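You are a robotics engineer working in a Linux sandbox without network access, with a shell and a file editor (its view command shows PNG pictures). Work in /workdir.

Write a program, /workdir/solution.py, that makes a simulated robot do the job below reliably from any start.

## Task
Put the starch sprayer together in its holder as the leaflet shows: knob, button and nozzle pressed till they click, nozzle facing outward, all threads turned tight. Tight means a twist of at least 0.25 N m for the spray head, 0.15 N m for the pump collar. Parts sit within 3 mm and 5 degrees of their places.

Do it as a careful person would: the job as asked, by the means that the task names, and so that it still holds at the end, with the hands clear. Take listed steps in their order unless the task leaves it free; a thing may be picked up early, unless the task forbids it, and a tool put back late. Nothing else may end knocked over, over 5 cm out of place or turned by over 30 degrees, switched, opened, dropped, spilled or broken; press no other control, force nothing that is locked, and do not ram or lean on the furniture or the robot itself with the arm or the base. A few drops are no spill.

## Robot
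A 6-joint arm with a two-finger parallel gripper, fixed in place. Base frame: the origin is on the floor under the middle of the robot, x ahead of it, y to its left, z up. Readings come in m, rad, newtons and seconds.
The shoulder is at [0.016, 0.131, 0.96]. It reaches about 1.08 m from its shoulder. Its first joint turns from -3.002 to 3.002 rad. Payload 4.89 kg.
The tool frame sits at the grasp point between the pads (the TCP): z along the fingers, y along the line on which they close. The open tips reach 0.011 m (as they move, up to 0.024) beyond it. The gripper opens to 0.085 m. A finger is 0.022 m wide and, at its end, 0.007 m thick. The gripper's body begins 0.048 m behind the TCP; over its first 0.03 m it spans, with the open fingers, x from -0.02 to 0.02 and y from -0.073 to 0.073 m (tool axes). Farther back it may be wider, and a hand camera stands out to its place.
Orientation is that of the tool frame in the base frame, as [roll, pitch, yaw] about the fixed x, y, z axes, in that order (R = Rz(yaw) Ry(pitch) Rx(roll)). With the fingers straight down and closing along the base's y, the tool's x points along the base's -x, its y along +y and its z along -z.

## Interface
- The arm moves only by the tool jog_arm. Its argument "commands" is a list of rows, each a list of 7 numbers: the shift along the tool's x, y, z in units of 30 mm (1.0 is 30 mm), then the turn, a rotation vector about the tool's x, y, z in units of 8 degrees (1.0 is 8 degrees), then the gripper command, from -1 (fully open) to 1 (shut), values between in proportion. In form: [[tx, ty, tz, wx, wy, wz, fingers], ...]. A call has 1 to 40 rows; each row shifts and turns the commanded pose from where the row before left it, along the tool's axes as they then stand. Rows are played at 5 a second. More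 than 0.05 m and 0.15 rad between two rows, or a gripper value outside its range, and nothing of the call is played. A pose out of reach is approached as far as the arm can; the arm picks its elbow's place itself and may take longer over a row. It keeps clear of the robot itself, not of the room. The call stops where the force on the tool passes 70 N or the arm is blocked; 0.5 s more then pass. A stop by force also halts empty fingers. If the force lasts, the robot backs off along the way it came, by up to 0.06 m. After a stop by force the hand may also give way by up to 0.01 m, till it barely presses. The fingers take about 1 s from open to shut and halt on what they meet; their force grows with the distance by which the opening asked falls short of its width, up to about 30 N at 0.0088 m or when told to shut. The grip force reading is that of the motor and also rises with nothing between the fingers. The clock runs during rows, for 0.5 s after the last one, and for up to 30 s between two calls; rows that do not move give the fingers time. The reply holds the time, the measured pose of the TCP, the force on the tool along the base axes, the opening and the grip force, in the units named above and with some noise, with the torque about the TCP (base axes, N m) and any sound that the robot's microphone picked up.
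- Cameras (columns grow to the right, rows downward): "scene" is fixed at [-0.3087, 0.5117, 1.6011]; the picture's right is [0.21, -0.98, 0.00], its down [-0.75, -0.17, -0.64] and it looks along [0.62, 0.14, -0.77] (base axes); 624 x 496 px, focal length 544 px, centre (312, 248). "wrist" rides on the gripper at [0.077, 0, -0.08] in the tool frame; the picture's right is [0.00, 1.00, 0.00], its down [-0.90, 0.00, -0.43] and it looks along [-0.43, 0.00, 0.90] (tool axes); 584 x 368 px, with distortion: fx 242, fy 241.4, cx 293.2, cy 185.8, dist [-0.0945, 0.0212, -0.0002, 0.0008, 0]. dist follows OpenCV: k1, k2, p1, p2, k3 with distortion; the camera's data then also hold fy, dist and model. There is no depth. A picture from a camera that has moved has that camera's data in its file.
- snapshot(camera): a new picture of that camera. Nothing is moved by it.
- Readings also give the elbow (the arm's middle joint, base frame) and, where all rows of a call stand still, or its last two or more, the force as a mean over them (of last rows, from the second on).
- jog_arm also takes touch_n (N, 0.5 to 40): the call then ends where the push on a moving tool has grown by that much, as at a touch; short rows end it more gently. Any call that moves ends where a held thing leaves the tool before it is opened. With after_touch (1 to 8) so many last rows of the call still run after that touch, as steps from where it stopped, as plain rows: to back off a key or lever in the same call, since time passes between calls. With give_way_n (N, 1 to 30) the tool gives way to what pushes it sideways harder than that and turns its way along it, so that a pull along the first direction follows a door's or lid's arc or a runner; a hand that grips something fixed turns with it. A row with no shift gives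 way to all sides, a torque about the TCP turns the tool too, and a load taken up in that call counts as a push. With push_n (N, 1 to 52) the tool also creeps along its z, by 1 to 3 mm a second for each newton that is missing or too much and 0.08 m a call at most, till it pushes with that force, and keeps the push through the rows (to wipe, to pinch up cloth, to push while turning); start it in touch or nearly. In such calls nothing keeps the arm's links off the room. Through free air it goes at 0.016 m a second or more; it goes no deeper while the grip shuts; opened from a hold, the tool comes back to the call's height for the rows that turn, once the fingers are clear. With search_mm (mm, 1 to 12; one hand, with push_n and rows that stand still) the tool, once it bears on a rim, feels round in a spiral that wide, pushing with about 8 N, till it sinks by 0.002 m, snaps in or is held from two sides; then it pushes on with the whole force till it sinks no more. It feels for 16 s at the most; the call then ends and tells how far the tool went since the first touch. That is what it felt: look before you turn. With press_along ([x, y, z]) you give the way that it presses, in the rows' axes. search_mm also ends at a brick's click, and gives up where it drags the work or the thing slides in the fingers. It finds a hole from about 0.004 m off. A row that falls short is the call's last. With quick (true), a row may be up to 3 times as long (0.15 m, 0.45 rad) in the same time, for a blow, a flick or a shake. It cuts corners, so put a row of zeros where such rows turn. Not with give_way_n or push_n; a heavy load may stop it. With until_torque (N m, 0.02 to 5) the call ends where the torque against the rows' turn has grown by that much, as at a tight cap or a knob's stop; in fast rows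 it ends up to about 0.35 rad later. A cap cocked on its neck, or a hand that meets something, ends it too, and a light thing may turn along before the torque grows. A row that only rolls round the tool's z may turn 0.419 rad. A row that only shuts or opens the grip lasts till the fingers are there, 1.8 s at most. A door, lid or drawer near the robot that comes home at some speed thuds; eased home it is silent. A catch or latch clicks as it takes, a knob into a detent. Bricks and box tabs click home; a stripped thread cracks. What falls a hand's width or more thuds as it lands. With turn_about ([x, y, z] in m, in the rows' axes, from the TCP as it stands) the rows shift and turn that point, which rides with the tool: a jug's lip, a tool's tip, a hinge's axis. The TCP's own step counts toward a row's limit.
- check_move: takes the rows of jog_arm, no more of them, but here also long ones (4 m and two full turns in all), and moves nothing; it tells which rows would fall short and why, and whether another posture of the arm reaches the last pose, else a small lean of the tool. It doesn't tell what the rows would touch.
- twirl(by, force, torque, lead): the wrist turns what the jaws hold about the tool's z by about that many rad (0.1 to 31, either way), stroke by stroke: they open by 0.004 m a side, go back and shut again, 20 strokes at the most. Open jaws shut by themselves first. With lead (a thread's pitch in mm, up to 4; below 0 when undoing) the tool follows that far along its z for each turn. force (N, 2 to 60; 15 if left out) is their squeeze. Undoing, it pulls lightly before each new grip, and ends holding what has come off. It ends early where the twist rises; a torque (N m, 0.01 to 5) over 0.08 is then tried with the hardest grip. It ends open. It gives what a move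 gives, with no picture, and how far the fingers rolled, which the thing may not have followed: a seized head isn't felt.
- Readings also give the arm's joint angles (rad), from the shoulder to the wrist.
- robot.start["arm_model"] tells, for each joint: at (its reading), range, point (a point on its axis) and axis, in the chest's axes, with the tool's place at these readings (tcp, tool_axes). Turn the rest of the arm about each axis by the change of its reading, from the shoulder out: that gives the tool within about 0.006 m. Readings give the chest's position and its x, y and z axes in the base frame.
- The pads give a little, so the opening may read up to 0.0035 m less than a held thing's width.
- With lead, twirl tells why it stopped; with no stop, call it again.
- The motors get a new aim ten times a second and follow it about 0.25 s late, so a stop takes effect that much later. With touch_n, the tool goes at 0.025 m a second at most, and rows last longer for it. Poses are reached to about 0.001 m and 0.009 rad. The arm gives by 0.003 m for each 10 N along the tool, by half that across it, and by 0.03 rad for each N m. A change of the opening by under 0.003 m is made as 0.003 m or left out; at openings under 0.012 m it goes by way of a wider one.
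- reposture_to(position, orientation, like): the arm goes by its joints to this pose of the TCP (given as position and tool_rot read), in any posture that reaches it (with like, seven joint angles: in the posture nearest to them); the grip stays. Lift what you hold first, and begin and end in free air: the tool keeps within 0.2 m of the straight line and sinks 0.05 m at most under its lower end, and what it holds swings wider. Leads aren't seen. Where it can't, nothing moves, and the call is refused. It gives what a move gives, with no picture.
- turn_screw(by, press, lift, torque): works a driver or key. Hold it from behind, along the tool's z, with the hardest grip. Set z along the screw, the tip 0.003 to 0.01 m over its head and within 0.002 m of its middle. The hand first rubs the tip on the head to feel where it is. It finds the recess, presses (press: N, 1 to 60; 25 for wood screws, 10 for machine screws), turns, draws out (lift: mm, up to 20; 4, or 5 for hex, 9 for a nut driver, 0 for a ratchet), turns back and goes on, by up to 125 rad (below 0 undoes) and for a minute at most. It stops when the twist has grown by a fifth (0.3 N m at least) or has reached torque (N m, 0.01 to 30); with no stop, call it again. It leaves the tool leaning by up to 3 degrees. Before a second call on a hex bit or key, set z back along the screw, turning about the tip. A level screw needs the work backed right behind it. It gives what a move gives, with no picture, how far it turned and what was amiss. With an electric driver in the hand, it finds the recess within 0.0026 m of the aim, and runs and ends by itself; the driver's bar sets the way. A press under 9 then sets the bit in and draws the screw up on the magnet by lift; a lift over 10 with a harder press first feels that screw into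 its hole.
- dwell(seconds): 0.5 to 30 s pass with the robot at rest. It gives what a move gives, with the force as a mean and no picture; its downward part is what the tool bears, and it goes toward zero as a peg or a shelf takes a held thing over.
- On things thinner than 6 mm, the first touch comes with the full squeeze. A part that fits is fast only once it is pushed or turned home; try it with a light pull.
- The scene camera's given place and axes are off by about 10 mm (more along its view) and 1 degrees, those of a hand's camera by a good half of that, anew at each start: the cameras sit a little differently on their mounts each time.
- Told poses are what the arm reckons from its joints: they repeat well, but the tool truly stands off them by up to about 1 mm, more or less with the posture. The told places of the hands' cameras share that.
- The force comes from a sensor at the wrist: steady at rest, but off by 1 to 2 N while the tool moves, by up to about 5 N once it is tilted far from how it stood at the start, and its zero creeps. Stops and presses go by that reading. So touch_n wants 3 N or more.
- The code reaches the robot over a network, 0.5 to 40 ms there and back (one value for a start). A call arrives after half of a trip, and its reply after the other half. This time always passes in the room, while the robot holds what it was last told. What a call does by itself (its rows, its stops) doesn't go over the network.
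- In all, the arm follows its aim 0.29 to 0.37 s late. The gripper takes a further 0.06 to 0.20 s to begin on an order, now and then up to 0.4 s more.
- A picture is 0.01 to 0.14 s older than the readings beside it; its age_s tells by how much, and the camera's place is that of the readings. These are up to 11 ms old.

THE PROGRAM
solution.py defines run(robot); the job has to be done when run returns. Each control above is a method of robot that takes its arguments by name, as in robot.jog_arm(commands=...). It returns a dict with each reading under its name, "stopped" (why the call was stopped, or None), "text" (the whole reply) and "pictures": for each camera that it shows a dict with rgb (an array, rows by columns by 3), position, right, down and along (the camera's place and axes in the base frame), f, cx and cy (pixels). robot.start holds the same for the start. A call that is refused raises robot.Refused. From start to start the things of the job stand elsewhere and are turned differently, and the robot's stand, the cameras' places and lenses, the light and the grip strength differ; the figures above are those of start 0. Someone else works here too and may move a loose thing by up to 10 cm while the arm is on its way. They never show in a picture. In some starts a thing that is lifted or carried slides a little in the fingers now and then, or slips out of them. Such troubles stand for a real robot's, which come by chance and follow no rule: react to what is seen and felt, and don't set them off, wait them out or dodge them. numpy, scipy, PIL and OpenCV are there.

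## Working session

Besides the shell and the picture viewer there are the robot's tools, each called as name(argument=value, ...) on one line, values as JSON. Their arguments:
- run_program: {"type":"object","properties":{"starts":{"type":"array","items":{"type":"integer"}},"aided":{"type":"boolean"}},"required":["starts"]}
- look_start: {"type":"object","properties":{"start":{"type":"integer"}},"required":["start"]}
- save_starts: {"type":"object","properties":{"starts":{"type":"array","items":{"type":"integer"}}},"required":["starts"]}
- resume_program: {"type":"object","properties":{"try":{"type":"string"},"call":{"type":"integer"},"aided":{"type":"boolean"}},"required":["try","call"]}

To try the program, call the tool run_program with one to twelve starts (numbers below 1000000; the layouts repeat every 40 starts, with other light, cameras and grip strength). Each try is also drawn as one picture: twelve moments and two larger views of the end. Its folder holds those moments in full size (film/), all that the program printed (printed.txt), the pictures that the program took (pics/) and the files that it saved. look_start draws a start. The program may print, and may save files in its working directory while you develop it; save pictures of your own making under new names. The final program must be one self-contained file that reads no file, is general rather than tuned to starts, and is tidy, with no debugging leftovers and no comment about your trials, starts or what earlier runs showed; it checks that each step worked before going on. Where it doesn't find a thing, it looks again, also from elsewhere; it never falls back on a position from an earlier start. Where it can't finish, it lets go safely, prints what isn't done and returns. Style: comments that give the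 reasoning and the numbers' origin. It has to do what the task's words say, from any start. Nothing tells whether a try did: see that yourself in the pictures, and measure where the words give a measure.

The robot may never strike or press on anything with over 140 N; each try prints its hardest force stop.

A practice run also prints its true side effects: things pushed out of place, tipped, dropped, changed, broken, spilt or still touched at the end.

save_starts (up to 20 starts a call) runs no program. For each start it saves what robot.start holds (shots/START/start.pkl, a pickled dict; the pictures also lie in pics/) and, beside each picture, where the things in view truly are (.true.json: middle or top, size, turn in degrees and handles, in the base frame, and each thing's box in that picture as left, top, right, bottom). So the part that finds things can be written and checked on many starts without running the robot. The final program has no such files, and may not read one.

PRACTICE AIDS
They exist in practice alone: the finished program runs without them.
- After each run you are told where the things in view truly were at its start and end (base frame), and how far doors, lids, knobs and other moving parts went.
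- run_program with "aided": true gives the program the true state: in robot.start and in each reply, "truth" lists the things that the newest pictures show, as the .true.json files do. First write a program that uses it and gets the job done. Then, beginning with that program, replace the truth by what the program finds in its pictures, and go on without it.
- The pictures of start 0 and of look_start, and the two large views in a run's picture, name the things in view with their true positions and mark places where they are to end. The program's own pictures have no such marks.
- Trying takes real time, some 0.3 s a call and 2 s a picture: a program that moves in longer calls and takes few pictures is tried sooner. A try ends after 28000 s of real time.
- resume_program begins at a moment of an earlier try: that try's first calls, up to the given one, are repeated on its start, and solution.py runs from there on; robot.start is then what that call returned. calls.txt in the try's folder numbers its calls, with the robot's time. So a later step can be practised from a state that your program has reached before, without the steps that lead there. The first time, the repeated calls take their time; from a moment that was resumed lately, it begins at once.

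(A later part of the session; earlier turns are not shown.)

```bash
cd /workdir && cat src/80_job.py
```

```text
# ---------------------------------------------------------------- the job

FIRM = 30  # N, the most that a push fit needs


class Job(Cell):
    """The handling and fitting of the parts."""

    def __init__(self, robot):
        super().__init__(robot)
        self.fast = set()  # parts whose click was heard or whose tightness was felt
        self.presses = []  # the forces that the part in work was pressed with since it was set in place
        self.aims = 0  # how often the nozzle was turned on its peg
        self.misses = 0  # grips that have failed since the last good one
        self.stroke = np.zeros(3)  # the last one that was to draw a part into the open
        self.failed = []  # tool poses of grips and strokes that came to nothing
        self.doubted = []  # places where the last look before a grip failed; found there again, a part is there

    # -- handling

    def approach(self, goal, step, touch=5):
        """The last stretch, gently and in stages, since each stage takes out the drift of the one before.
        False if the hand or its load touched something."""
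        return all(self.move(stage, step, touch_n=touch) for stage in self.arm.between(self.arm.tool, goal, 22, 1))

    def back_off(self, distance=30):
        self.arm.shift(-distance * self.arm.tool[:3, 2], step=15)

    def pick(self, part, grasp, lifted=True):
        """Takes the part, and checks by the jaws' opening that it is held as planned."""
        arm = self.arm
        self.failed.append(self.places[part] @ grasp.tool)  # till it has worked
        self.misses += 1
        arm.jaws(grasp.opening)
        self.travel(self.failed[-1] @ along("z", -grasp.back))
        # Someone may have moved it while the arm was on its way.
        T, view = self.places[part], self.look()
        confirmed = any(length(T[:3, 3] - other) < 2 for other in self.doubted)
        if view.sees(carry(T, part.flesh), self.things(part)).mean() > 0.5 and not confirmed:
            seen = self.settled(part, T, [view])
            if self.quality(part, seen, [view]) < 0.7 * PLAUSIBLE or length(seen[:3, 3] - T[:3, 3]) > 5:
                self.views = []
                self.doubted.append(T[:3, 3])
                raise Trouble(f"the {part.name} is not under the hand as expected")
            T = self.places[part] = pose((seen[:3, 3] - T[:3, 3]) * (1, 1, 0)) @ T
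        tool = T @ grasp.tool
        self.move(tool @ along("z", 5 - grasp.back))
        self.views = []
        if not self.approach(tool, 5) and length(tool[:3, 3] - arm.tool[:3, 3]) > 1.5:
            self.back_off(grasp.back)
            raise Trouble(f"the fingers met something on their way to the {part.name}")
        shut = max(0, grasp.width - SQUEEZE - 1)
        arm.jaws(shut)
        if not -4.5 < arm.opening - grasp.width < 2:  # the pads give by up to 3.5 mm
            width = arm.opening
            arm.jaws(grasp.opening)
            self.back_off(grasp.back)
            self.unsure.add(part)
            if width < shut + 2:  # on nothing
                self.refuted[part].append(carry(T, part.middle[None])[0])
            raise Trouble(f"the jaws shut to {width:.0f} mm on the {part.name}, not to {grasp.width:.0f} mm")
        self.failed.pop()
        self.misses, self.stroke = 0, np.zeros(3)
        self.held, self.width = part, arm.opening
        self.likeliest[part].append(T)
        self.grip = inverse(arm.tool) @ self.places.pop(part)
        self.grip[1, 3] = inverse(grasp.tool)[1, 3]  # closing has centred it
        if lifted:
            self.lift(T, grasp)

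    def lift(self, T, grasp):
        """Draws the part just taken at T clear. Out of a hole of the rack it comes upright and through the middle,
        or its foot would hook; one that has fallen back in beside its socket is first set so."""
        part, hole = self.held, hole_round(self.held, T)
        if hole and T[2, 3] > part.stands + 3:
            T = stood(hole.at, T[2, 3] + 3) @ about("z", heading(T))
            self.move(T @ grasp.tool, 3)
        out = raised(T @ grasp.tool, grasp.back) if hole else T @ grasp.tool @ along("z", -grasp.back)
        self.move(out, 12)
        if clearance(carry(self.arm.tool @ self.grip, part.skin), 0, self.things()) < 10:
            self.move(raised(out, LIFT), 20)

    def check_grip(self):
        """Looks how the part sits in the fingers now, since it may have slid on the way."""
        tool = self.arm.tool
        self.grip = inverse(tool) @ pose_in_hand(self.held, tool @ self.grip, self.look(), tip_reach(self.width))

    def plan(self, goals):
        """The tool's pose that brings the held part to the best of the goals, and the opening to let go there."""
        plan = placing(self.arm, self.grip, self.width, goals, self.things())
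        if plan is None:
            raise Trouble(f"as it sits in the hand, the {self.held.name} can't be put there")
        return plan[1:]

    def over(self, goals):
        """Brings the held part over the best of the goals, and gives the plan for it."""
        for checked in (False, True):  # once to get there, once more to allow for how it then sits in the hand
            tool, opening = self.plan(goals)
            above = raised(tool, goals.lowered - max(0, (tool @ self.grip)[2, 3] - goals.poses[:, 2, 3].min()))
            if checked and angle_between(above, self.arm.tool) < 20 * DEG:
                self.move(above)
            else:
                self.travel(above)
            if not checked:
                self.check_grip()
        return tool, opening

    def let_go(self, opening):
        part, self.held = self.held, None
        self.places[part] = self.arm.tool @ self.grip
        self.arm.jaws(opening)
        self.back_off()
        self.views = []

    def put_down(self, goals):
        """Sets the held part down by touch. It may roll or topple, so its pose is in doubt afterwards."""
        part = self.held
        tool, opening = self.over(goals)
        self.move(raised(tool, 10))
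        self.approach(raised(tool, -1), 2)
        self.let_go(opening)
        self.unsure.add(part)

    def restage(self, part, may_clear=True):
        """Puts a part down where there is room, as near upright as it can be brought; or clears what is in its way."""
        T, things = self.places[part], self.things(part)
        for tip in (0, 90 * DEG, 180 * DEG):
            goals = bench_goals(part, tip, things, self.random)
            grasp = choose_grasp(self.arm, part, T, goals, things, self.failed)
            if grasp:
                print(f"moving the {part.name} to a free spot")
                self.pick(part, grasp)
                self.put_down(goals)
                return
        neighbours = [other for other in self.loose() if other in self.places and other is not part and may_clear]
        for other in sorted(neighbours, key=lambda other: length(self.places[other][:3, 3] - T[:3, 3]))[:3]:
            things = self.things(part, other)
            if choose_grasp(self.arm, part, T, bench_goals(part, min(lean(T), 90 * DEG), things, self.random), things):
                self.inspect(other)
                return self.restage(other, False)
        self.draw_out(part)

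    def draw_out(self, part):
        """Moves a part towards the open with the fingertips, from behind or resting lightly on it."""
        arm = self.arm
        plan = drawing_out(arm, part, self.places[part], self.things(part), self.failed, self.stroke)
        if plan is None:
            raise Trouble(f"the hand can't get at the {part.name}")
        print(f"drawing the {part.name} into the open")
        tool, stroke, opening, bears = plan
        self.stroke = stroke
        outside, *_, over = way_to(tool)
        self.failed.append(tool)  # which only matters if the part stays where it is
        arm.jaws(opening)
        self.travel(outside)
        self.views = []
        self.unsure.add(part)
        if self.approach(over, 5):
            if bears:
                self.approach(raised(tool, -8), 1.5, touch=3)
                arm.shift(stroke, step=3, push_n=4, press_along=(-arm.tool[2, :3]).tolist())
            elif self.approach(tool, 3):
                arm.shift(stroke, step=2, touch_n=5)  # slowly, so that a round part doesn't roll far
            moved = (arm.tool - tool)[:3, 3] * (1, 1, 0)
            self.places[part] = pose(moved * (0.5 if bears else 0.85)) @ self.places[part]
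            arm.shift((over - arm.tool)[2, 3] * UP - 3 * unit(stroke), step=5)
            if self.route(HOME):
                return
            self.move(over, 8)  # the way in is known to be clear
        self.move(outside, 12)

    def make_room(self):
        """The head, once on, overhangs the holder. Moves away the parts that it would shield."""
        built = {shape: T for shape, T in self.places.items() if shape not in self.loose()}
        for step in STEPS[len(self.done):]:
            T = self.places.get(step.part)
            if HEAD in built and T is not None and length(T[:2, 3]) < 140:
                grasp = choose_grasp(self.arm, step.part, T, seat_goals(step, built), list(built.items()))
                if grasp is None or grasp.cost > 7:  # a plain grip costs 2 to 6
                    self.inspect(step.part)
                    self.restage(step.part)
            built[step.part] = seat(step, built)

    # -- fitting

    def ease(self, zero):
        """Takes a downward push off, so that the arm doesn't spring forward when the jaws open."""
        self.arm.shift(UP * max(0.5, self.arm.force[2] - zero - 2) / STIFFNESS, rest=2)

    def push(self, limit, floor, zero):
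        """Presses down in small steps till there is a click, `limit` newtons are reached or the tool is down at
        `floor`. Gives the force that it came to."""
        arm, clicks = self.arm, self.arm.clicks
        for _ in range(int(arm.tool[2, 3] - floor + limit)):  # ample for the way down and for the arm's give
            if arm.clicks > clicks or arm.force[2] - zero >= limit or arm.tool[2, 3] <= floor:
                break
            arm.shift(-1.5 * UP, rest=2)
            self.slipped()
        return arm.force[2] - zero

    def sunk(self, step, T):
        """How deep a long part at T already sticks in its mouth, however aslant; 0 if it doesn't."""
        mouth = carry(inverse(T) @ seat(step, self.places), UP[None] * step.depth)[0]
        return mouth[2] if step.ledge and length(mouth[:2]) < 12 and mouth[2] > 12 and lean(T) < 45 * DEG else 0

    def lower(self, step, aim, end, short, zero):
        """Lowers the held part from `short` to `end` mm over its seat, where the tool would be at `aim`.
        The head and the collar have only 0.5 mm of play, so on a rim it feels its way. True if it got there."""
        arm, clicks = self.arm, self.arm.clicks
        near = step.rests - 2 if step.perches else max(end, step.rests) + 2.5

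        def there():
            return arm.tool[2, 3] - aim[2, 3] < near or arm.clicks > clicks

        for radius in (4, 6, 4, 4, 4):
            for _ in range(2):  # the joints stop up to a millimetre short; the second go takes that out
                self.move(raised(aim, short + 3), 3)
            # The arm stops 0.35 s after a touch. At 1 mm a row the push stays under the 9 N that swing a part
            # round between the pads.
            self.approach(raised(aim, max(end - 1, step.rests - 2)), 1, touch=4)
            if step.perches:  # only a push tells its bore from its rim; 12 N don't yet slide it in the pads
                self.push(12, aim[2, 3] + near - 1, zero)
                if not there():
                    self.ease(zero)
            caught = arm.tool[2, 3]
            # A taper leads a long part in as far as its shoulder. A twist gets that over the rim without dragging
            # the foot, which would swing the part.
            if not there() and step.ledge and caught - aim[2, 3] < step.depth - 3:
                arm.wriggle((arm.tool @ self.grip)[:3, 3])
            if not there() and arm.tool[2, 3] > caught - 2:
                arm.feel(radius)
            self.slipped()
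            if there():
                return True
            short = (arm.tool - aim)[2, 3]
            if arm.tool[2, 3] < caught - 2:  # past one rim, if not yet down
                aim = pose((arm.tool - aim)[:3, 3] * (1, 1, 0)) @ aim
            elif radius == 6 and short > step.depth - 2:  # still outside: the aim is farther off than a spiral reaches
                break
            arm.shift(3 * UP)
        return False

    def insert(self, step):
        """Puts the held part in its place, presses it there if it is to click, and lets go."""
        arm, part, goals, home = self.arm, step.part, seat_goals(step, self.places), seat(step, self.places)
        for _ in range(2):
            sunk = self.sunk(step, arm.tool @ self.grip)
            # One that sticks in its mouth is only set upright: drawn out aslant, it would hook and lift the bottle.
            tool, opening = self.plan(goals) if sunk else self.over(goals)
            end = (tool @ self.grip - home)[2, 3]  # how far over its seat it is to be let go
            arm.shift((0, 0, 0), rest=3)
            zero, clicks = arm.force[2], arm.clicks
            if self.lower(step, raised(tool, -end), end, step.depth - sunk, zero):
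                break
            short = (arm.tool @ self.grip - home)[2, 3]
            if self.sunk(step, arm.tool @ self.grip):
                self.let_go(opening)
                raise Trouble(f"the {part.name} sticks {short:.0f} mm over its seat")
            # If it met the rim early, it has slid down in the fingers by that much, which one picture hardly shows.
            self.grip = inverse(arm.tool) @ raised(arm.tool @ self.grip, min(0, step.depth - short))
            arm.shift(UP * max(12, step.depth + 15 - short), step=8)
        else:
            raise Trouble(f"the {part.name} catches {short:.0f} mm over its seat")
        if step.clicks and arm.clicks == clicks:  # where the fingers have no room to follow it home, they stop short
            self.push(FIRM, tool[2, 3] - (4 if end < 1 else 1), zero)
        self.ease(zero)
        self.let_go(opening)
        if step.clicks and arm.clicks > clicks:
            self.fast.add(part)
        if step.perches and part not in self.fast:
            self.unsure.add(part)
        else:
            self.places[part] = raised(home, step.rests * (not step.clicks))

    def from_above(self, point, opening, width, turns=np.arange(0, 360, 10) * DEG):
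        """Brings the fingers straight down to 20 mm over the point. Gives the tool's pose with the tips at it once
        they are `width` apart."""
        tools = pose(point + UP * tip_reach(width)) @ about("z", turns) @ DOWN
        gaps = self.arm.gap(raised(tools, 2), opening, self.things())
        tool = tools[np.argmin(np.abs(self.arm.joints(tools)[:, 5]) + 20 / gaps.clip(min=0.01))]
        self.arm.jaws(opening)
        self.travel(raised(tool, 25))
        self.move(raised(tool, 20))
        self.views = []
        return tool

    def around(self, part, **options):
        """Brings the open jaws down round a part that stands in its place. False if they met something."""
        hold = part.holds[0]
        tips = carry(self.places[part], UP[None] * (hold.height - hold.bite))[0]
        return self.approach(self.from_above(tips, hold.width + 12, hold.width, **options), 5)

    def screw(self, step):
        """Turns the part tight. One that was tight while still high is cocked, and is first turned back."""
        arm, part = self.arm, step.part
        turn = 2 * np.pi * (step.rests / step.pitch + 0.5)  # its whole thread, and half a turn to spare
        if self.around(part):
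            height = arm.tool[2, 3]
            if part in self.fast:
                self.fast.remove(part)
                arm.twirl(by=-turn, force=30, lead=-step.pitch)
            else:
                arm.twirl(by=turn, force=20, torque=step.torque, lead=step.pitch)
                if "torque" in arm.stopped:
                    self.fast.add(part)
            self.places[part] = raised(self.places[part], arm.tool[2, 3] - height)
        arm.jaws(part.holds[0].width + 14)
        self.back_off()

    def press(self, step):
        """Presses a part that is already started with the fingertips. Gives how far over its seat it stayed."""
        arm, part = self.arm, step.part
        high = (self.places[part] - seat(step, self.places))[2, 3]
        opening = 16 if part in (TUBE, RING) else 0  # to span their bores
        tool = self.from_above(carry(self.places[part], UP[None] * part.high[2])[0], opening, opening)
        self.move(raised(tool, 11), 5)
        arm.shift((0, 0, 0), rest=3)
        zero, clicks = arm.force[2], arm.clicks
        self.approach(raised(tool, -1), 1.5)
        self.presses.append(self.push(FIRM if step.clicks else 6, tool[2, 3] - step.depth - 4, zero))
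        if arm.clicks > clicks:
            self.fast.add(part)
        elif step.clicks:  # it may have been pushed askew
            self.unsure.add(part)
        left = high + (arm.tool - tool)[2, 3]
        self.ease(zero)
        self.back_off()
        self.places[part] = raised(self.places[part], -high)
        return left

    def seat_ring(self, step):
        """Feels whether the ring is down: its edges run so close to the neck's that pictures don't tell.
        If one side is up on the rim, 7 mm higher, jaws that close to under its 40 mm just over the rim ease it off."""
        self.places[RING] = seat(step, self.places)
        if self.press(step) < 3.5:
            return True
        print("the sealing ring lies on the rim")
        tips = carry(self.places[BOTTLE], np.array([step.mouth]))[0] + 2 * UP
        for turn in (0, np.pi / 2):
            if self.approach(self.from_above(tips, 58, 37, turn + np.array([0, np.pi])), 5):
                self.arm.jaws(37)
            self.arm.jaws(58)
            self.back_off()
        return False

    def aim_nozzle(self, by):
        """Turns the nozzle on its peg, with the pads on either side of its spout."""
        arm, T = self.arm, self.places[NOZZLE]
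        self.aims += 1
        if self.around(NOZZLE, turns=heading(T) + np.array([0, np.pi])):
            arm.jaws(NOZZLE.holds[0].width - SQUEEZE)
            arm.play(arm.tool @ about("z", -np.linspace(0, by, 12)[1:]), until_torque=0.3)
            self.places[NOZZLE] = T @ about("z", by)
        arm.jaws(NOZZLE.holds[0].width + 12)
        self.back_off()

    def misfit(self, step):
        """How far the part is from its seat: sideways at the mouth, upward, its lean and its turn."""
        T, home = self.places[step.part], seat(step, self.places)
        mouth = UP[None] * min(step.depth, step.part.high[2])
        off = (carry(T, mouth) - carry(home, mouth))[0]
        return length(off[:2]), off[2], lean(T), wrap(heading(T) - heading(home))

    def advance(self, step):
        """Looks at the step's part and does the next thing that it needs. True once it is fitted."""
        part, home = step.part, seat(step, self.places)
        self.inspect(part)
        aside, high, tilt, turn = self.misfit(step)
        if part is RING and aside < 7 and abs(high) < 11 and tilt < 20 * DEG:
            return self.seat_ring(step)
        # The pictures are good to about 2 mm and 5 degrees here. That is enough, since a part is either home or
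        # held up 6 mm or more; only a click or a twist has to be heard or felt.
        if aside < 4 and -4 < high < step.loose + 3 and tilt < 15 * DEG:
            borne = max(self.presses, default=0) >= FIRM  # what bears that without a click has clicked before
            if high < 3.5 and (part in self.fast or (borne or not (step.clicks or step.pitch)) and tilt < 7 * DEG):
                # Of the 5 degrees allowed, 1.5 go to the pictures' error; one more is kept in hand if it can be.
                if part is not NOZZLE or abs(turn) < (2.5 if self.aims < 2 else 3.5) * DEG:
                    self.places[part] = raised(self.places[part], -high)
                    return True
                self.aim_nozzle(-turn)
                return False
            # After two presses in vain a part is set anew, but only one that is sure to be loose: the bottle is
            # light and stands free, so it would come along with one that has begun to hold.
            if step.pitch:
                self.screw(step)
                return False
            if len(self.presses) < 2 or part in self.fast or high < step.rests - 2:
                self.press(step)
                return False
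        elif part in self.fast and length(carry(self.places[part] - home, part.middle[None])[0]) < 15:
            self.places[part] = home
            raise Trouble(f"the {part.name} is fast but looks askew")
        self.presses = []
        self.fast.discard(part)
        T = self.places[part] = squared(part, self.places[part])
        if self.misses >= 3:  # it lies awkwardly, and may lie better after a nudge
            self.misses = 0
            self.draw_out(part)
            return False
        lifted = not self.sunk(step, T)
        grasp = choose_grasp(self.arm, part, T, seat_goals(step, self.places), self.things(part), self.failed, lifted)
        if grasp:
            self.likeliest[part] += [raised(home, up) for up in {step.rests, step.ledge or step.rests}]
            self.pick(part, grasp, lifted)
            self.insert(step)
        else:
            self.restage(part)
        return False

    def empty_hand(self):
        """Puts a held part on a free spot of the bench, as near upright as it can be brought."""
        if self.held:
            for tip in (0, 90 * DEG, 180 * DEG, lean(DOWN @ self.grip)):  # the last is just as it hangs
                goals = bench_goals(self.held, tip, self.things(), self.random)
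                if placing(self.arm, self.grip, self.width, goals, self.things()):
                    break
            self.put_down(goals)

    def recover(self, part):
        """After trouble: empties the hand and sees where everything is now. A lost part's own search does that."""
        self.empty_hand()
        if part in self.places:
            self.take_stock([])

    def fit_part(self, step):
        """Works at a step till it is done. That takes two or three rounds; 24 leave room for several mishaps."""
        troubled, searches, self.presses = False, 0, []
        for _ in range(24):
            try:
                if troubled:
                    self.recover(step.part)
                    troubled = False
                if step.part is HEAD and (HEAD not in self.places or length(self.places[HEAD][:2, 3]) > 10):
                    self.make_room()  # while the head is not yet on the bottle
                if self.advance(step):
                    self.done.append(step.part)
                    print(f"the {step.part.name} is fitted")
                    return
            except Exception as trouble:  # a refused call or a fit that breaks down calls for a new look, too
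                print(trouble)
                troubled = True
                searches += isinstance(trouble, Lost)
                if searches == 2 or self.arm.knocks > 3:  # to go on would do more harm than good
                    break
        raise Trouble(f"the {step.part.name} could not be fitted")

    def assemble(self):
        self.find_the_bench()
        self.calibrate()
        first = self.views[:6]
        self.take_stock(PARTS, upright=True)
        self.first = first
        for part in set(PARTS) & set(self.places):
            self.likeliest[part].append(self.places[part])
        self.track_bottle(self.look_closely(RIM.edges(HERE, UP * 500, 10)[0], 2, BOTTLE))
        for step in STEPS:
            self.fit_part(step)

    def finish(self):
        """Leaves the hand empty and clear."""
        try:
            self.empty_hand()
        except Trouble as trouble:
            print(trouble)
        if self.held:  # with no way to a free spot, it is lowered till it rests on whatever is under it
            self.arm.shift(-self.arm.tool[2, 3] * UP, step=3, touch_n=4)
            self.let_go(self.width + 10)
        self.visit(HOME)


def run(robot):
    job = Job(robot)
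    for stage in (job.assemble, job.finish):
        try:
            stage()
        except Exception as trouble:  # whatever went wrong, the hand is still to be cleared and the state told
            print(trouble)
    missing = [part.name for part in PARTS if part not in job.done]
    print("not done: " + ", ".join(missing) if missing else "the sprayer is put together")
```

run_program(starts=[840,841,842,843,844,845,846,847,848,849])

```text
start 840: the program ran to its end; ended at 866 s after 484 calls; force stops 0; side effects: none; picture: runs/062_start840/film.png
truly, at the start (base frame, m): dip tube middle [0.217, 0.594, 0.791], turned -116.0 degrees; sealing ring middle [0.305, 0.675, 0.756], turned 0.0 degrees; pump barrel middle [0.14, 0.903, 0.785], turned 106.0 degrees; pump plunger middle [0.045, 0.88, 0.8], turned 0.0 degrees; spray head middle [0.256, 0.886, 0.765], turned -10.0 degrees; pump collar middle [0.39, 0.767, 0.749], turned 13.0 degrees; pump knob middle [0.41, 0.641, 0.75], turned -19.0 degrees; thumb button middle [0.112, 0.564, 0.749], turned -69.0 degrees; spray nozzle middle [0.325, 0.787, 0.75], turned 32.0 degrees
truly, at the end (base frame, m): spray head middle [0.19, 0.76, 0.867], turned 1.0 degrees; pump collar middle [0.195, 0.761, 0.889], turned 14.0 degrees; pump knob middle [0.195, 0.76, 0.919], turned -5.0 degrees; thumb button middle [0.145, 0.76, 0.87], turned -130.0 degrees; spray nozzle middle [0.255, 0.761, 0.883], turned 0.0 degrees; starch bottle middle [0.195, 0.761, 0.803], turned 1.0 degrees; blue plug middle [-0.08, 0.826, 0.746], turned 0.0 degrees; leaflet middle [0.188, 1.061, 0.873], turned 2.0 degrees; brown plug middle [-0.146, 0.826, 0.746], turned 0.0 degrees; brown lead middle [-0.18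, 0.753, 0.743]
the dip tube is fitted
the sealing ring is fitted
the spray head is fitted
the pump barrel is fitted
the pump plunger is fitted
the pump collar is fitted
the pump knob is fitted
the thumb button is fitted
the spray nozzle is fitted
the sprayer is put together

start 841: the program ran to its end; ended at 1189 s after 641 calls; force stops 0; side effects: none; picture: runs/062_start841/film.png
truly, at the start (base frame, m): dip tube middle [0.22, 0.853, 0.791], turned 45.0 degrees; sealing ring middle [0.405, 0.625, 0.756], turned 0.0 degrees; pump barrel middle [0.257, 0.583, 0.785], turned -96.0 degrees; pump plunger middle [0.145, 0.83, 0.8], turned 0.0 degrees; spray head middle [0.42, 0.835, 0.765], turned 171.0 degrees; pump collar middle [0.308, 0.852, 0.749], turned 180.0 degrees; pump knob middle [0.335, 0.596, 0.75], turned -44.0 degrees; thumb button middle [0.44, 0.54, 0.749], turned -156.0 degrees; spray nozzle middle [0.182, 0.564, 0.75], turned -82.0 degrees; starch bottle middle [0.295, 0.71, 0.803], turned 0.0 degrees; blue plug middle [0.02, 0.776, 0.746], turned 0.0 degrees
truly, at the end (base frame, m): spray head middle [0.289, 0.711, 0.867], turned -1.0 degrees; pump collar middle [0.294, 0.711, 0.889], turned 172.0 degrees; pump knob middle [0.293, 0.711, 0.919], turned -44.0 degrees; thumb button middle [0.244, 0.712, 0.87], turned -66.0 degrees; spray nozzle middle [0.354, 0.71, 0.884], turned 0.0 degrees; starch bottle middle [0.294, 0.711, 0.803], turned 0.0 degrees; blue plug middle [0.02, 0.776, 0.746], turned 0.0 degrees; leaflet middle [0.315, 1.029, 0.873], turned 0.0 degrees; brown plug middle [-0.046, 0.776, 0.746], turned 0.0 degrees; brown lead middle [-0.08, 0.703, 0.743]
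the dip tube is fitted
the sealing ring is fitted
the spray head is fitted
the pump barrel is fitted
the pump plunger is fitted
the pump collar is fitted
the pump knob is fitted
the thumb button is fitted
the spray nozzle left the fingers
moving the spray nozzle to a free spot
the spray nozzle is fitted
the sprayer is put together

start 842: the program ran to its end; ended at 1154 s after 583 calls; force stops 0; side effects: none; picture: runs/062_start842/film.png
truly, at the start (base frame, m): dip tube middle [0.327, 0.737, 0.791], turned 86.0 degrees; sealing ring middle [0.355, 0.629, 0.756], turned 2.0 degrees; pump barrel middle [0.251, 0.604, 0.785], turned -55.0 degrees; pump plunger middle [0.095, 0.83, 0.8], turned 0.0 degrees; spray head middle [0.263, 0.843, 0.765], turned 18.0 degrees; pump collar middle [0.456, 0.704, 0.749], turned -3.0 degrees; pump knob middle [0.38, 0.547, 0.75], turned -62.0 degrees; thumb button middle [0.084, 0.635, 0.749], turned -50.0 degrees; spray nozzle middle [0.182, 0.579, 0.75], turned 3.0 degrees; starch bottle middle [0.245, 0.71, 0.803], turned 0.0 degrees
truly, at the end (base frame, m): spray head middle [0.239, 0.711, 0.867], turned -2.0 degrees; pump collar middle [0.245, 0.711, 0.889], turned -4.0 degrees; pump knob middle [0.245, 0.711, 0.919], turned -47.0 degrees; thumb button middle [0.195, 0.712, 0.87], turned -139.0 degrees; spray nozzle middle [0.304, 0.709, 0.883], turned -2.0 degrees; starch bottle middle [0.245, 0.711, 0.803], turned 0.0 degrees; blue plug middle [-0.03, 0.776, 0.746], turned 0.0 degrees; leaflet middle [0.265, 1.029, 0.873], turned 0.0 degrees; brown plug middle [-0.096, 0.776, 0.746], turned 0.0 degrees; brown lead middle [-0.13, 0.703, 0.743]
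the dip tube is fitted
the sealing ring is fitted
the spray head left the fingers
the spray head is fitted
the pump barrel is fitted
the pump plunger is fitted
the pump collar is fitted
the pump knob is fitted
the thumb button is fitted
the spray nozzle is fitted
the sprayer is put together

start 843: the program ran to its end; ended at 979 s after 529 calls; force stops 0; side effects: none; picture: runs/062_start843/film.png
truly, at the start (base frame, m): dip tube middle [0.378, 0.426, 0.791], turned -111.0 degrees; sealing ring middle [0.587, 0.226, 0.756], turned -45.0 degrees; pump barrel middle [0.648, 0.282, 0.785], turned 56.0 degrees; pump plunger middle [0.548, 0.555, 0.8], turned -45.0 degrees; spray head middle [0.667, 0.452, 0.765], turned -150.0 degrees; pump collar middle [0.464, 0.151, 0.749], turned -66.0 degrees; pump knob middle [0.719, 0.294, 0.75], turned -162.0 degrees; thumb button middle [0.697, 0.126, 0.749], turned 96.0 degrees; spray nozzle middle [0.837, 0.293, 0.75], turned 40.0 degrees; brown lead middle [0.299, 0.625, 0.743]; yellow lead middle [0.211, 0.713, 0.743]; brown plug middle [0.375, 0.652, 0.746], turned -45.0 degrees; brown plug middle [0.326, 0.7, 0.746], turned -45.0 degrees; blue plug middle [0.421, 0.605, 0.746], turned -45.0 degrees; yellow plug middle [0.286, 0.74, 0.746], turned -45.0 degrees
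truly, at the end (base frame, m): spray head middle [0.565, 0.369, 0.867], turned -46.0 degrees; pump collar middle [0.569, 0.365, 0.889], turned -69.0 degrees; pump knob middle [0.569, 0.365, 0.919], turned -150.0 degrees; thumb button middle [0.535, 0.402, 0.87], turned 65.0 degrees; spray nozzle middle [0.61, 0.322, 0.883], turned -48.0 degrees; starch bottle middle [0.569, 0.365, 0.803], turned -45.0 degrees; blue plug middle [0.421, 0.605, 0.746], turned -45.0 degrees; leaflet middle [0.809, 0.575, 0.873], turned -45.0 degrees; brown plug middle [0.375, 0.652, 0.746], turned -45.0 degrees; brown lead middle [0.299, 0.625, 0.743]
the dip tube is fitted
the sealing ring is fitted
the spray head is fitted
the pump barrel is fitted
the pump plunger is fitted
the pump collar is fitted
the pump knob is fitted
the thumb button is fitted
moving the spray nozzle to a free spot
the spray nozzle is fitted
the sprayer is put together

start 844: the program ran to its end; ended at 1035 s after 556 calls; force stops 0; side effects: none; picture: runs/062_start844/film.png
truly, at the start (base frame, m): dip tube middle [0.406, 0.432, 0.791], turned -123.0 degrees; sealing ring middle [0.505, 0.575, 0.756], turned 0.0 degrees; pump barrel middle [0.198, 0.677, 0.785], turned -145.0 degrees; pump plunger middle [0.245, 0.78, 0.8], turned 0.0 degrees; spray head middle [0.513, 0.693, 0.765], turned 85.0 degrees; pump collar middle [0.333, 0.777, 0.749], turned 100.0 degrees; pump knob middle [0.626, 0.619, 0.75], turned -131.0 degrees; thumb button middle [0.308, 0.629, 0.749], turned -55.0 degrees; spray nozzle middle [0.435, 0.548, 0.75], turned -179.0 degrees; brown lead middle [0.02, 0.653, 0.743]; blue plug middle [0.12, 0.726, 0.746], turned 0.0 degrees; brown plug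 middle [0.054, 0.726, 0.746], turned 0.0 degrees; brown plug middle [-0.014, 0.726, 0.746], turned 0.0 degrees; yellow lead middle [-0.105, 0.654, 0.743]
truly, at the end (base frame, m): spray head middle [0.39, 0.66, 0.867], turned 1.0 degrees; pump collar middle [0.395, 0.66, 0.889], turned 82.0 degrees; pump knob middle [0.395, 0.661, 0.919], turned -112.0 degrees; thumb button middle [0.345, 0.659, 0.87], turned -66.0 degrees; spray nozzle middle [0.455, 0.661, 0.883], turned 2.0 degrees; starch bottle middle [0.395, 0.66, 0.803], turned 2.0 degrees; blue plug middle [0.12, 0.726, 0.746], turned 0.0 degrees; leaflet middle [0.403, 0.968, 0.873], turned -3.0 degrees; brown plug middle [0.054, 0.726, 0.746], turned 0.0 degrees; brown lead middle [0.02, 0.653, 0.743]
the dip tube is fitted
the sealing ring is fitted
moving the thumb button to a free spot
the spray head is fitted
the pump barrel is fitted
the pump plunger is fitted
the pump collar is fitted
the pump knob is not where it was thought to be
the pump knob is fitted
the thumb button is fitted
the spray nozzle is fitted
the sprayer is put together

start 845: the program ran to its end; ended at 985 s after 535 calls; force stops 0; side effects: none; picture: runs/062_start845/film.png
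truly, at the start (base frame, m): dip tube middle [0.546, 0.63, 0.791], turned -50.0 degrees; sealing ring middle [0.622, 0.262, 0.756], turned -45.0 degrees; pump barrel middle [0.345, 0.496, 0.785], turned -98.0 degrees; pump plunger middle [0.583, 0.59, 0.8], turned -45.0 degrees; spray head middle [0.714, 0.503, 0.765], turned -56.0 degrees; pump collar middle [0.824, 0.232, 0.749], turned 174.0 degrees; pump knob middle [0.501, 0.188, 0.75], turned -40.0 degrees; spray nozzle middle [0.489, 0.31, 0.75], turned -141.0 degrees; brown lead middle [0.335, 0.66, 0.743]
truly, at the end (base frame, m): spray head middle [0.6, 0.404, 0.867], turned -45.0 degrees; pump collar middle [0.604, 0.4, 0.889], turned 164.0 degrees; pump knob middle [0.604, 0.4, 0.919], turned -26.0 degrees; thumb button middle [0.569, 0.436, 0.87], turned 95.0 degrees; spray nozzle middle [0.647, 0.358, 0.883], turned -43.0 degrees; starch bottle middle [0.604, 0.4, 0.803], turned -45.0 degrees; blue plug middle [0.457, 0.64, 0.746], turned -45.0 degrees; leaflet middle [0.844, 0.611, 0.873], turned -45.0 degrees; brown plug middle [0.41, 0.687, 0.746], turned -45.0 degrees; brown lead middle [0.335, 0.66, 0.743]
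the dip tube is fitted
the sealing ring is fitted
the spray head is fitted
the pump barrel is fitted
the pump plunger is fitted
the pump collar is not under the hand as expected
the pump collar is fitted
the pump knob is fitted
the thumb button is fitted
the spray nozzle is fitted
the sprayer is put together

start 846: the program ran to its end; ended at 1357 s after 699 calls; force stops 0; side effects: none; picture: runs/062_start846/film.png
truly, at the start (base frame, m): dip tube middle [0.391, 0.3, 0.791], turned -102.0 degrees; sealing ring middle [0.66, 0.161, 0.756], turned -44.0 degrees; pump barrel middle [0.435, 0.467, 0.785], turned -7.0 degrees; pump plunger middle [0.619, 0.484, 0.8], turned -45.0 degrees; spray head middle [0.801, 0.298, 0.765], turned 104.0 degrees; pump collar middle [0.583, 0.094, 0.749], turned 0.0 degrees; pump knob middle [0.739, 0.199, 0.75], turned 31.0 degrees; thumb button middle [0.556, 0.231, 0.749], turned -64.0 degrees; spray nozzle middle [0.778, 0.159, 0.75], turned -166.0 degrees
truly, at the end (base frame, m): spray head middle [0.636, 0.298, 0.867], turned -44.0 degrees; pump collar middle [0.64, 0.294, 0.889], turned 5.0 degrees; pump knob middle [0.64, 0.295, 0.919], turned 44.0 degrees; thumb button middle [0.604, 0.328, 0.87], turned -78.0 degrees; spray nozzle middle [0.683, 0.253, 0.883], turned -43.0 degrees; starch bottle middle [0.64, 0.294, 0.803], turned -44.0 degrees; blue plug middle [0.492, 0.534, 0.746], turned -45.0 degrees; leaflet middle [0.84, 0.524, 0.873], turned -46.0 degrees; brown plug middle [0.445, 0.581, 0.746], turned -45.0 degrees; brown lead middle [0.37, 0.554, 0.743]
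the dip tube is fitted
the sealing ring is fitted
the spray head is fitted
the pump barrel is fitted
the pump plunger is fitted
the pump collar is fitted
the pump knob is fitted
the thumb button is fitted
the spray nozzle is not where it was thought to be
the spray nozzle left the fingers
drawing the spray nozzle into the open
moving the spray nozzle to a free spot
moving the spray nozzle to a free spot
moving the spray nozzle to a free spot
the spray nozzle is fitted
the sprayer is put together

start 847: the program ran to its end; ended at 882 s after 498 calls; force stops 0; side effects: none; picture: runs/062_start847/film.png
truly, at the start (base frame, m): dip tube middle [0.194, 0.481, 0.791], turned -64.0 degrees; sealing ring middle [0.405, 0.575, 0.756], turned 0.0 degrees; pump barrel middle [0.048, 0.576, 0.785], turned -177.0 degrees; pump plunger middle [0.145, 0.78, 0.8], turned 0.0 degrees; spray head middle [0.328, 0.792, 0.765], turned -4.0 degrees; pump collar middle [0.434, 0.712, 0.749], turned 100.0 degrees; pump knob middle [0.522, 0.766, 0.75], turned 35.0 degrees; thumb button middle [0.488, 0.617, 0.749], turned 127.0 degrees; spray nozzle middle [0.28, 0.45, 0.75], turned -4.0 degrees; starch bottle middle [0.295, 0.66, 0.803], turned 0.0 degrees
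truly, at the end (base frame, m): spray head middle [0.289, 0.66, 0.867], turned -2.0 degrees; pump collar middle [0.295, 0.66, 0.889], turned 85.0 degrees; pump knob middle [0.294, 0.66, 0.919], turned 34.0 degrees; thumb button middle [0.245, 0.662, 0.87], turned 81.0 degrees; spray nozzle middle [0.354, 0.658, 0.883], turned -1.0 degrees; starch bottle middle [0.295, 0.66, 0.803], turned 0.0 degrees; blue plug middle [0.02, 0.726, 0.746], turned 0.0 degrees; leaflet middle [0.346, 0.964, 0.873], turned 3.0 degrees; brown plug middle [-0.046, 0.726, 0.746], turned 0.0 degrees; brown lead middle [-0.08, 0.653, 0.743]
the dip tube is fitted
the sealing ring is fitted
the spray head is fitted
the pump barrel is fitted
the pump plunger is fitted
the pump collar is fitted
the pump knob is fitted
the thumb button is fitted
the spray nozzle is fitted
the sprayer is put together

start 848: the program ran to its end; ended at 1062 s after 564 calls; force stops 0; side effects: none; picture: runs/062_start848/film.png
truly, at the start (base frame, m): dip tube middle [0.392, 0.801, 0.791], turned 129.0 degrees; sealing ring middle [0.305, 0.625, 0.756], turned 0.0 degrees; pump barrel middle [-0.003, 0.786, 0.785], turned 82.0 degrees; pump plunger middle [0.045, 0.83, 0.8], turned 0.0 degrees; spray head middle [0.165, 0.844, 0.765], turned -161.0 degrees; pump collar middle [0.317, 0.821, 0.749], turned 90.0 degrees; pump knob middle [0.139, 0.49, 0.75], turned -106.0 degrees; spray nozzle middle [0.223, 0.602, 0.75], turned 13.0 degrees
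truly, at the end (base frame, m): spray head middle [0.19, 0.71, 0.867], turned -1.0 degrees; pump collar middle [0.195, 0.71, 0.889], turned 72.0 degrees; pump knob middle [0.195, 0.71, 0.919], turned -108.0 degrees; thumb button middle [0.145, 0.711, 0.87], turned -38.0 degrees; spray nozzle middle [0.255, 0.708, 0.883], turned 0.0 degrees; starch bottle middle [0.195, 0.71, 0.803], turned -1.0 degrees; blue plug middle [-0.08, 0.776, 0.746], turned 0.0 degrees; leaflet middle [0.215, 1.029, 0.873], turned 0.0 degrees; brown plug middle [-0.146, 0.776, 0.746], turned 0.0 degrees; brown lead middle [-0.18, 0.703, 0.743]
the dip tube is fitted
the sealing ring lies on the rim
the sealing ring is fitted
moving the thumb button to a free spot
the spray head is fitted
the pump barrel is fitted
the pump plunger is fitted
the pump collar is fitted
the pump knob is fitted
the thumb button is fitted
the spray nozzle is fitted
the sprayer is put together

start 849: the program ran to its end; ended at 1317 s after 753 calls; force stops 0; side effects: none; picture: runs/062_start849/film.png
truly, at the start (base frame, m): dip tube middle [0.049, 0.857, 0.791], turned -177.0 degrees; sealing ring middle [0.355, 0.625, 0.756], turned 0.0 degrees; pump barrel middle [0.273, 0.836, 0.785], turned -53.0 degrees; pump plunger middle [0.095, 0.83, 0.8], turned 0.0 degrees; spray head middle [0.39, 0.767, 0.765], turned -7.0 degrees; pump collar middle [0.187, 0.816, 0.749], turned -1.0 degrees; pump knob middle [0.309, 0.52, 0.75], turned 72.0 degrees; thumb button middle [0.195, 0.886, 0.749], turned -37.0 degrees; spray nozzle middle [0.144, 0.604, 0.75], turned 128.0 degrees
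truly, at the end (base frame, m): spray head middle [0.239, 0.71, 0.867], turned 3.0 degrees; pump collar middle [0.244, 0.711, 0.889], turned -11.0 degrees; pump knob middle [0.244, 0.71, 0.919], turned 87.0 degrees; thumb button middle [0.194, 0.708, 0.87], turned -22.0 degrees; spray nozzle middle [0.304, 0.713, 0.883], turned 4.0 degrees; starch bottle middle [0.244, 0.711, 0.803], turned 1.0 degrees; blue plug middle [-0.03, 0.776, 0.746], turned 0.0 degrees; leaflet middle [0.265, 1.029, 0.873], turned 0.0 degrees; brown plug middle [-0.096, 0.776, 0.746], turned 0.0 degrees; brown lead middle [-0.13, 0.703, 0.743]
the dip tube is fitted
the sealing ring left the fingers
the sealing ring lies on the rim
the sealing ring is fitted
the spray head is fitted
the pump barrel is fitted
the pump plunger is fitted
the pump collar is fitted
the pump knob is fitted
the thumb button is fitted
the spray nozzle left the fingers
moving the spray nozzle to a free spot
moving the spray nozzle to a free spot
as it sits in the hand, the spray nozzle can't be put there
moving the spray nozzle to a free spot
the spray nozzle is fitted
the sprayer is put together
```

View /workdir/runs/062_start849/film.png

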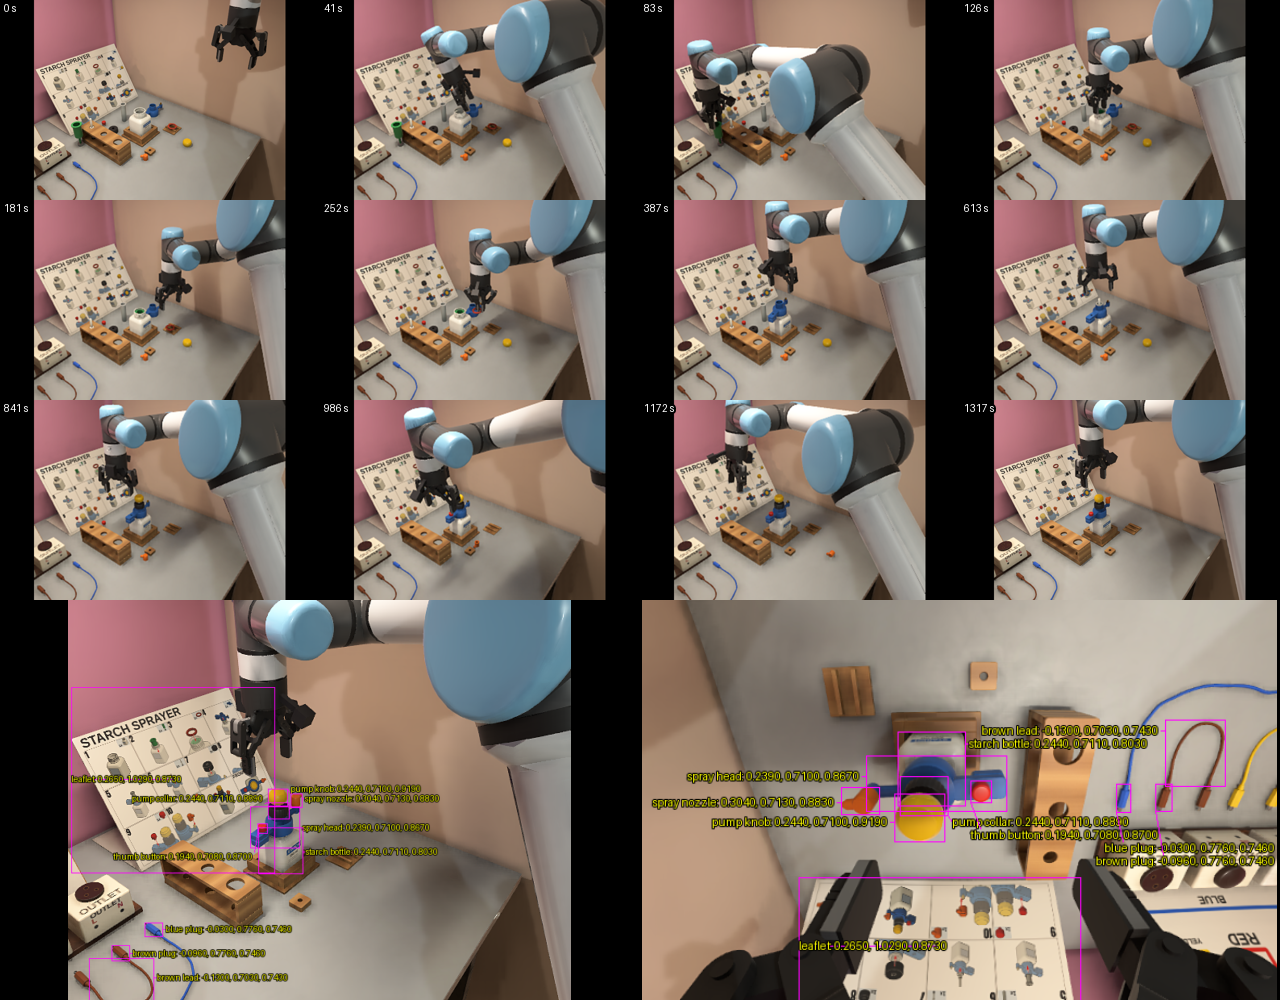

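```bash
cd /workdir && cmp solution.py tmp/solution_062.py && echo same
```

```text
same
```

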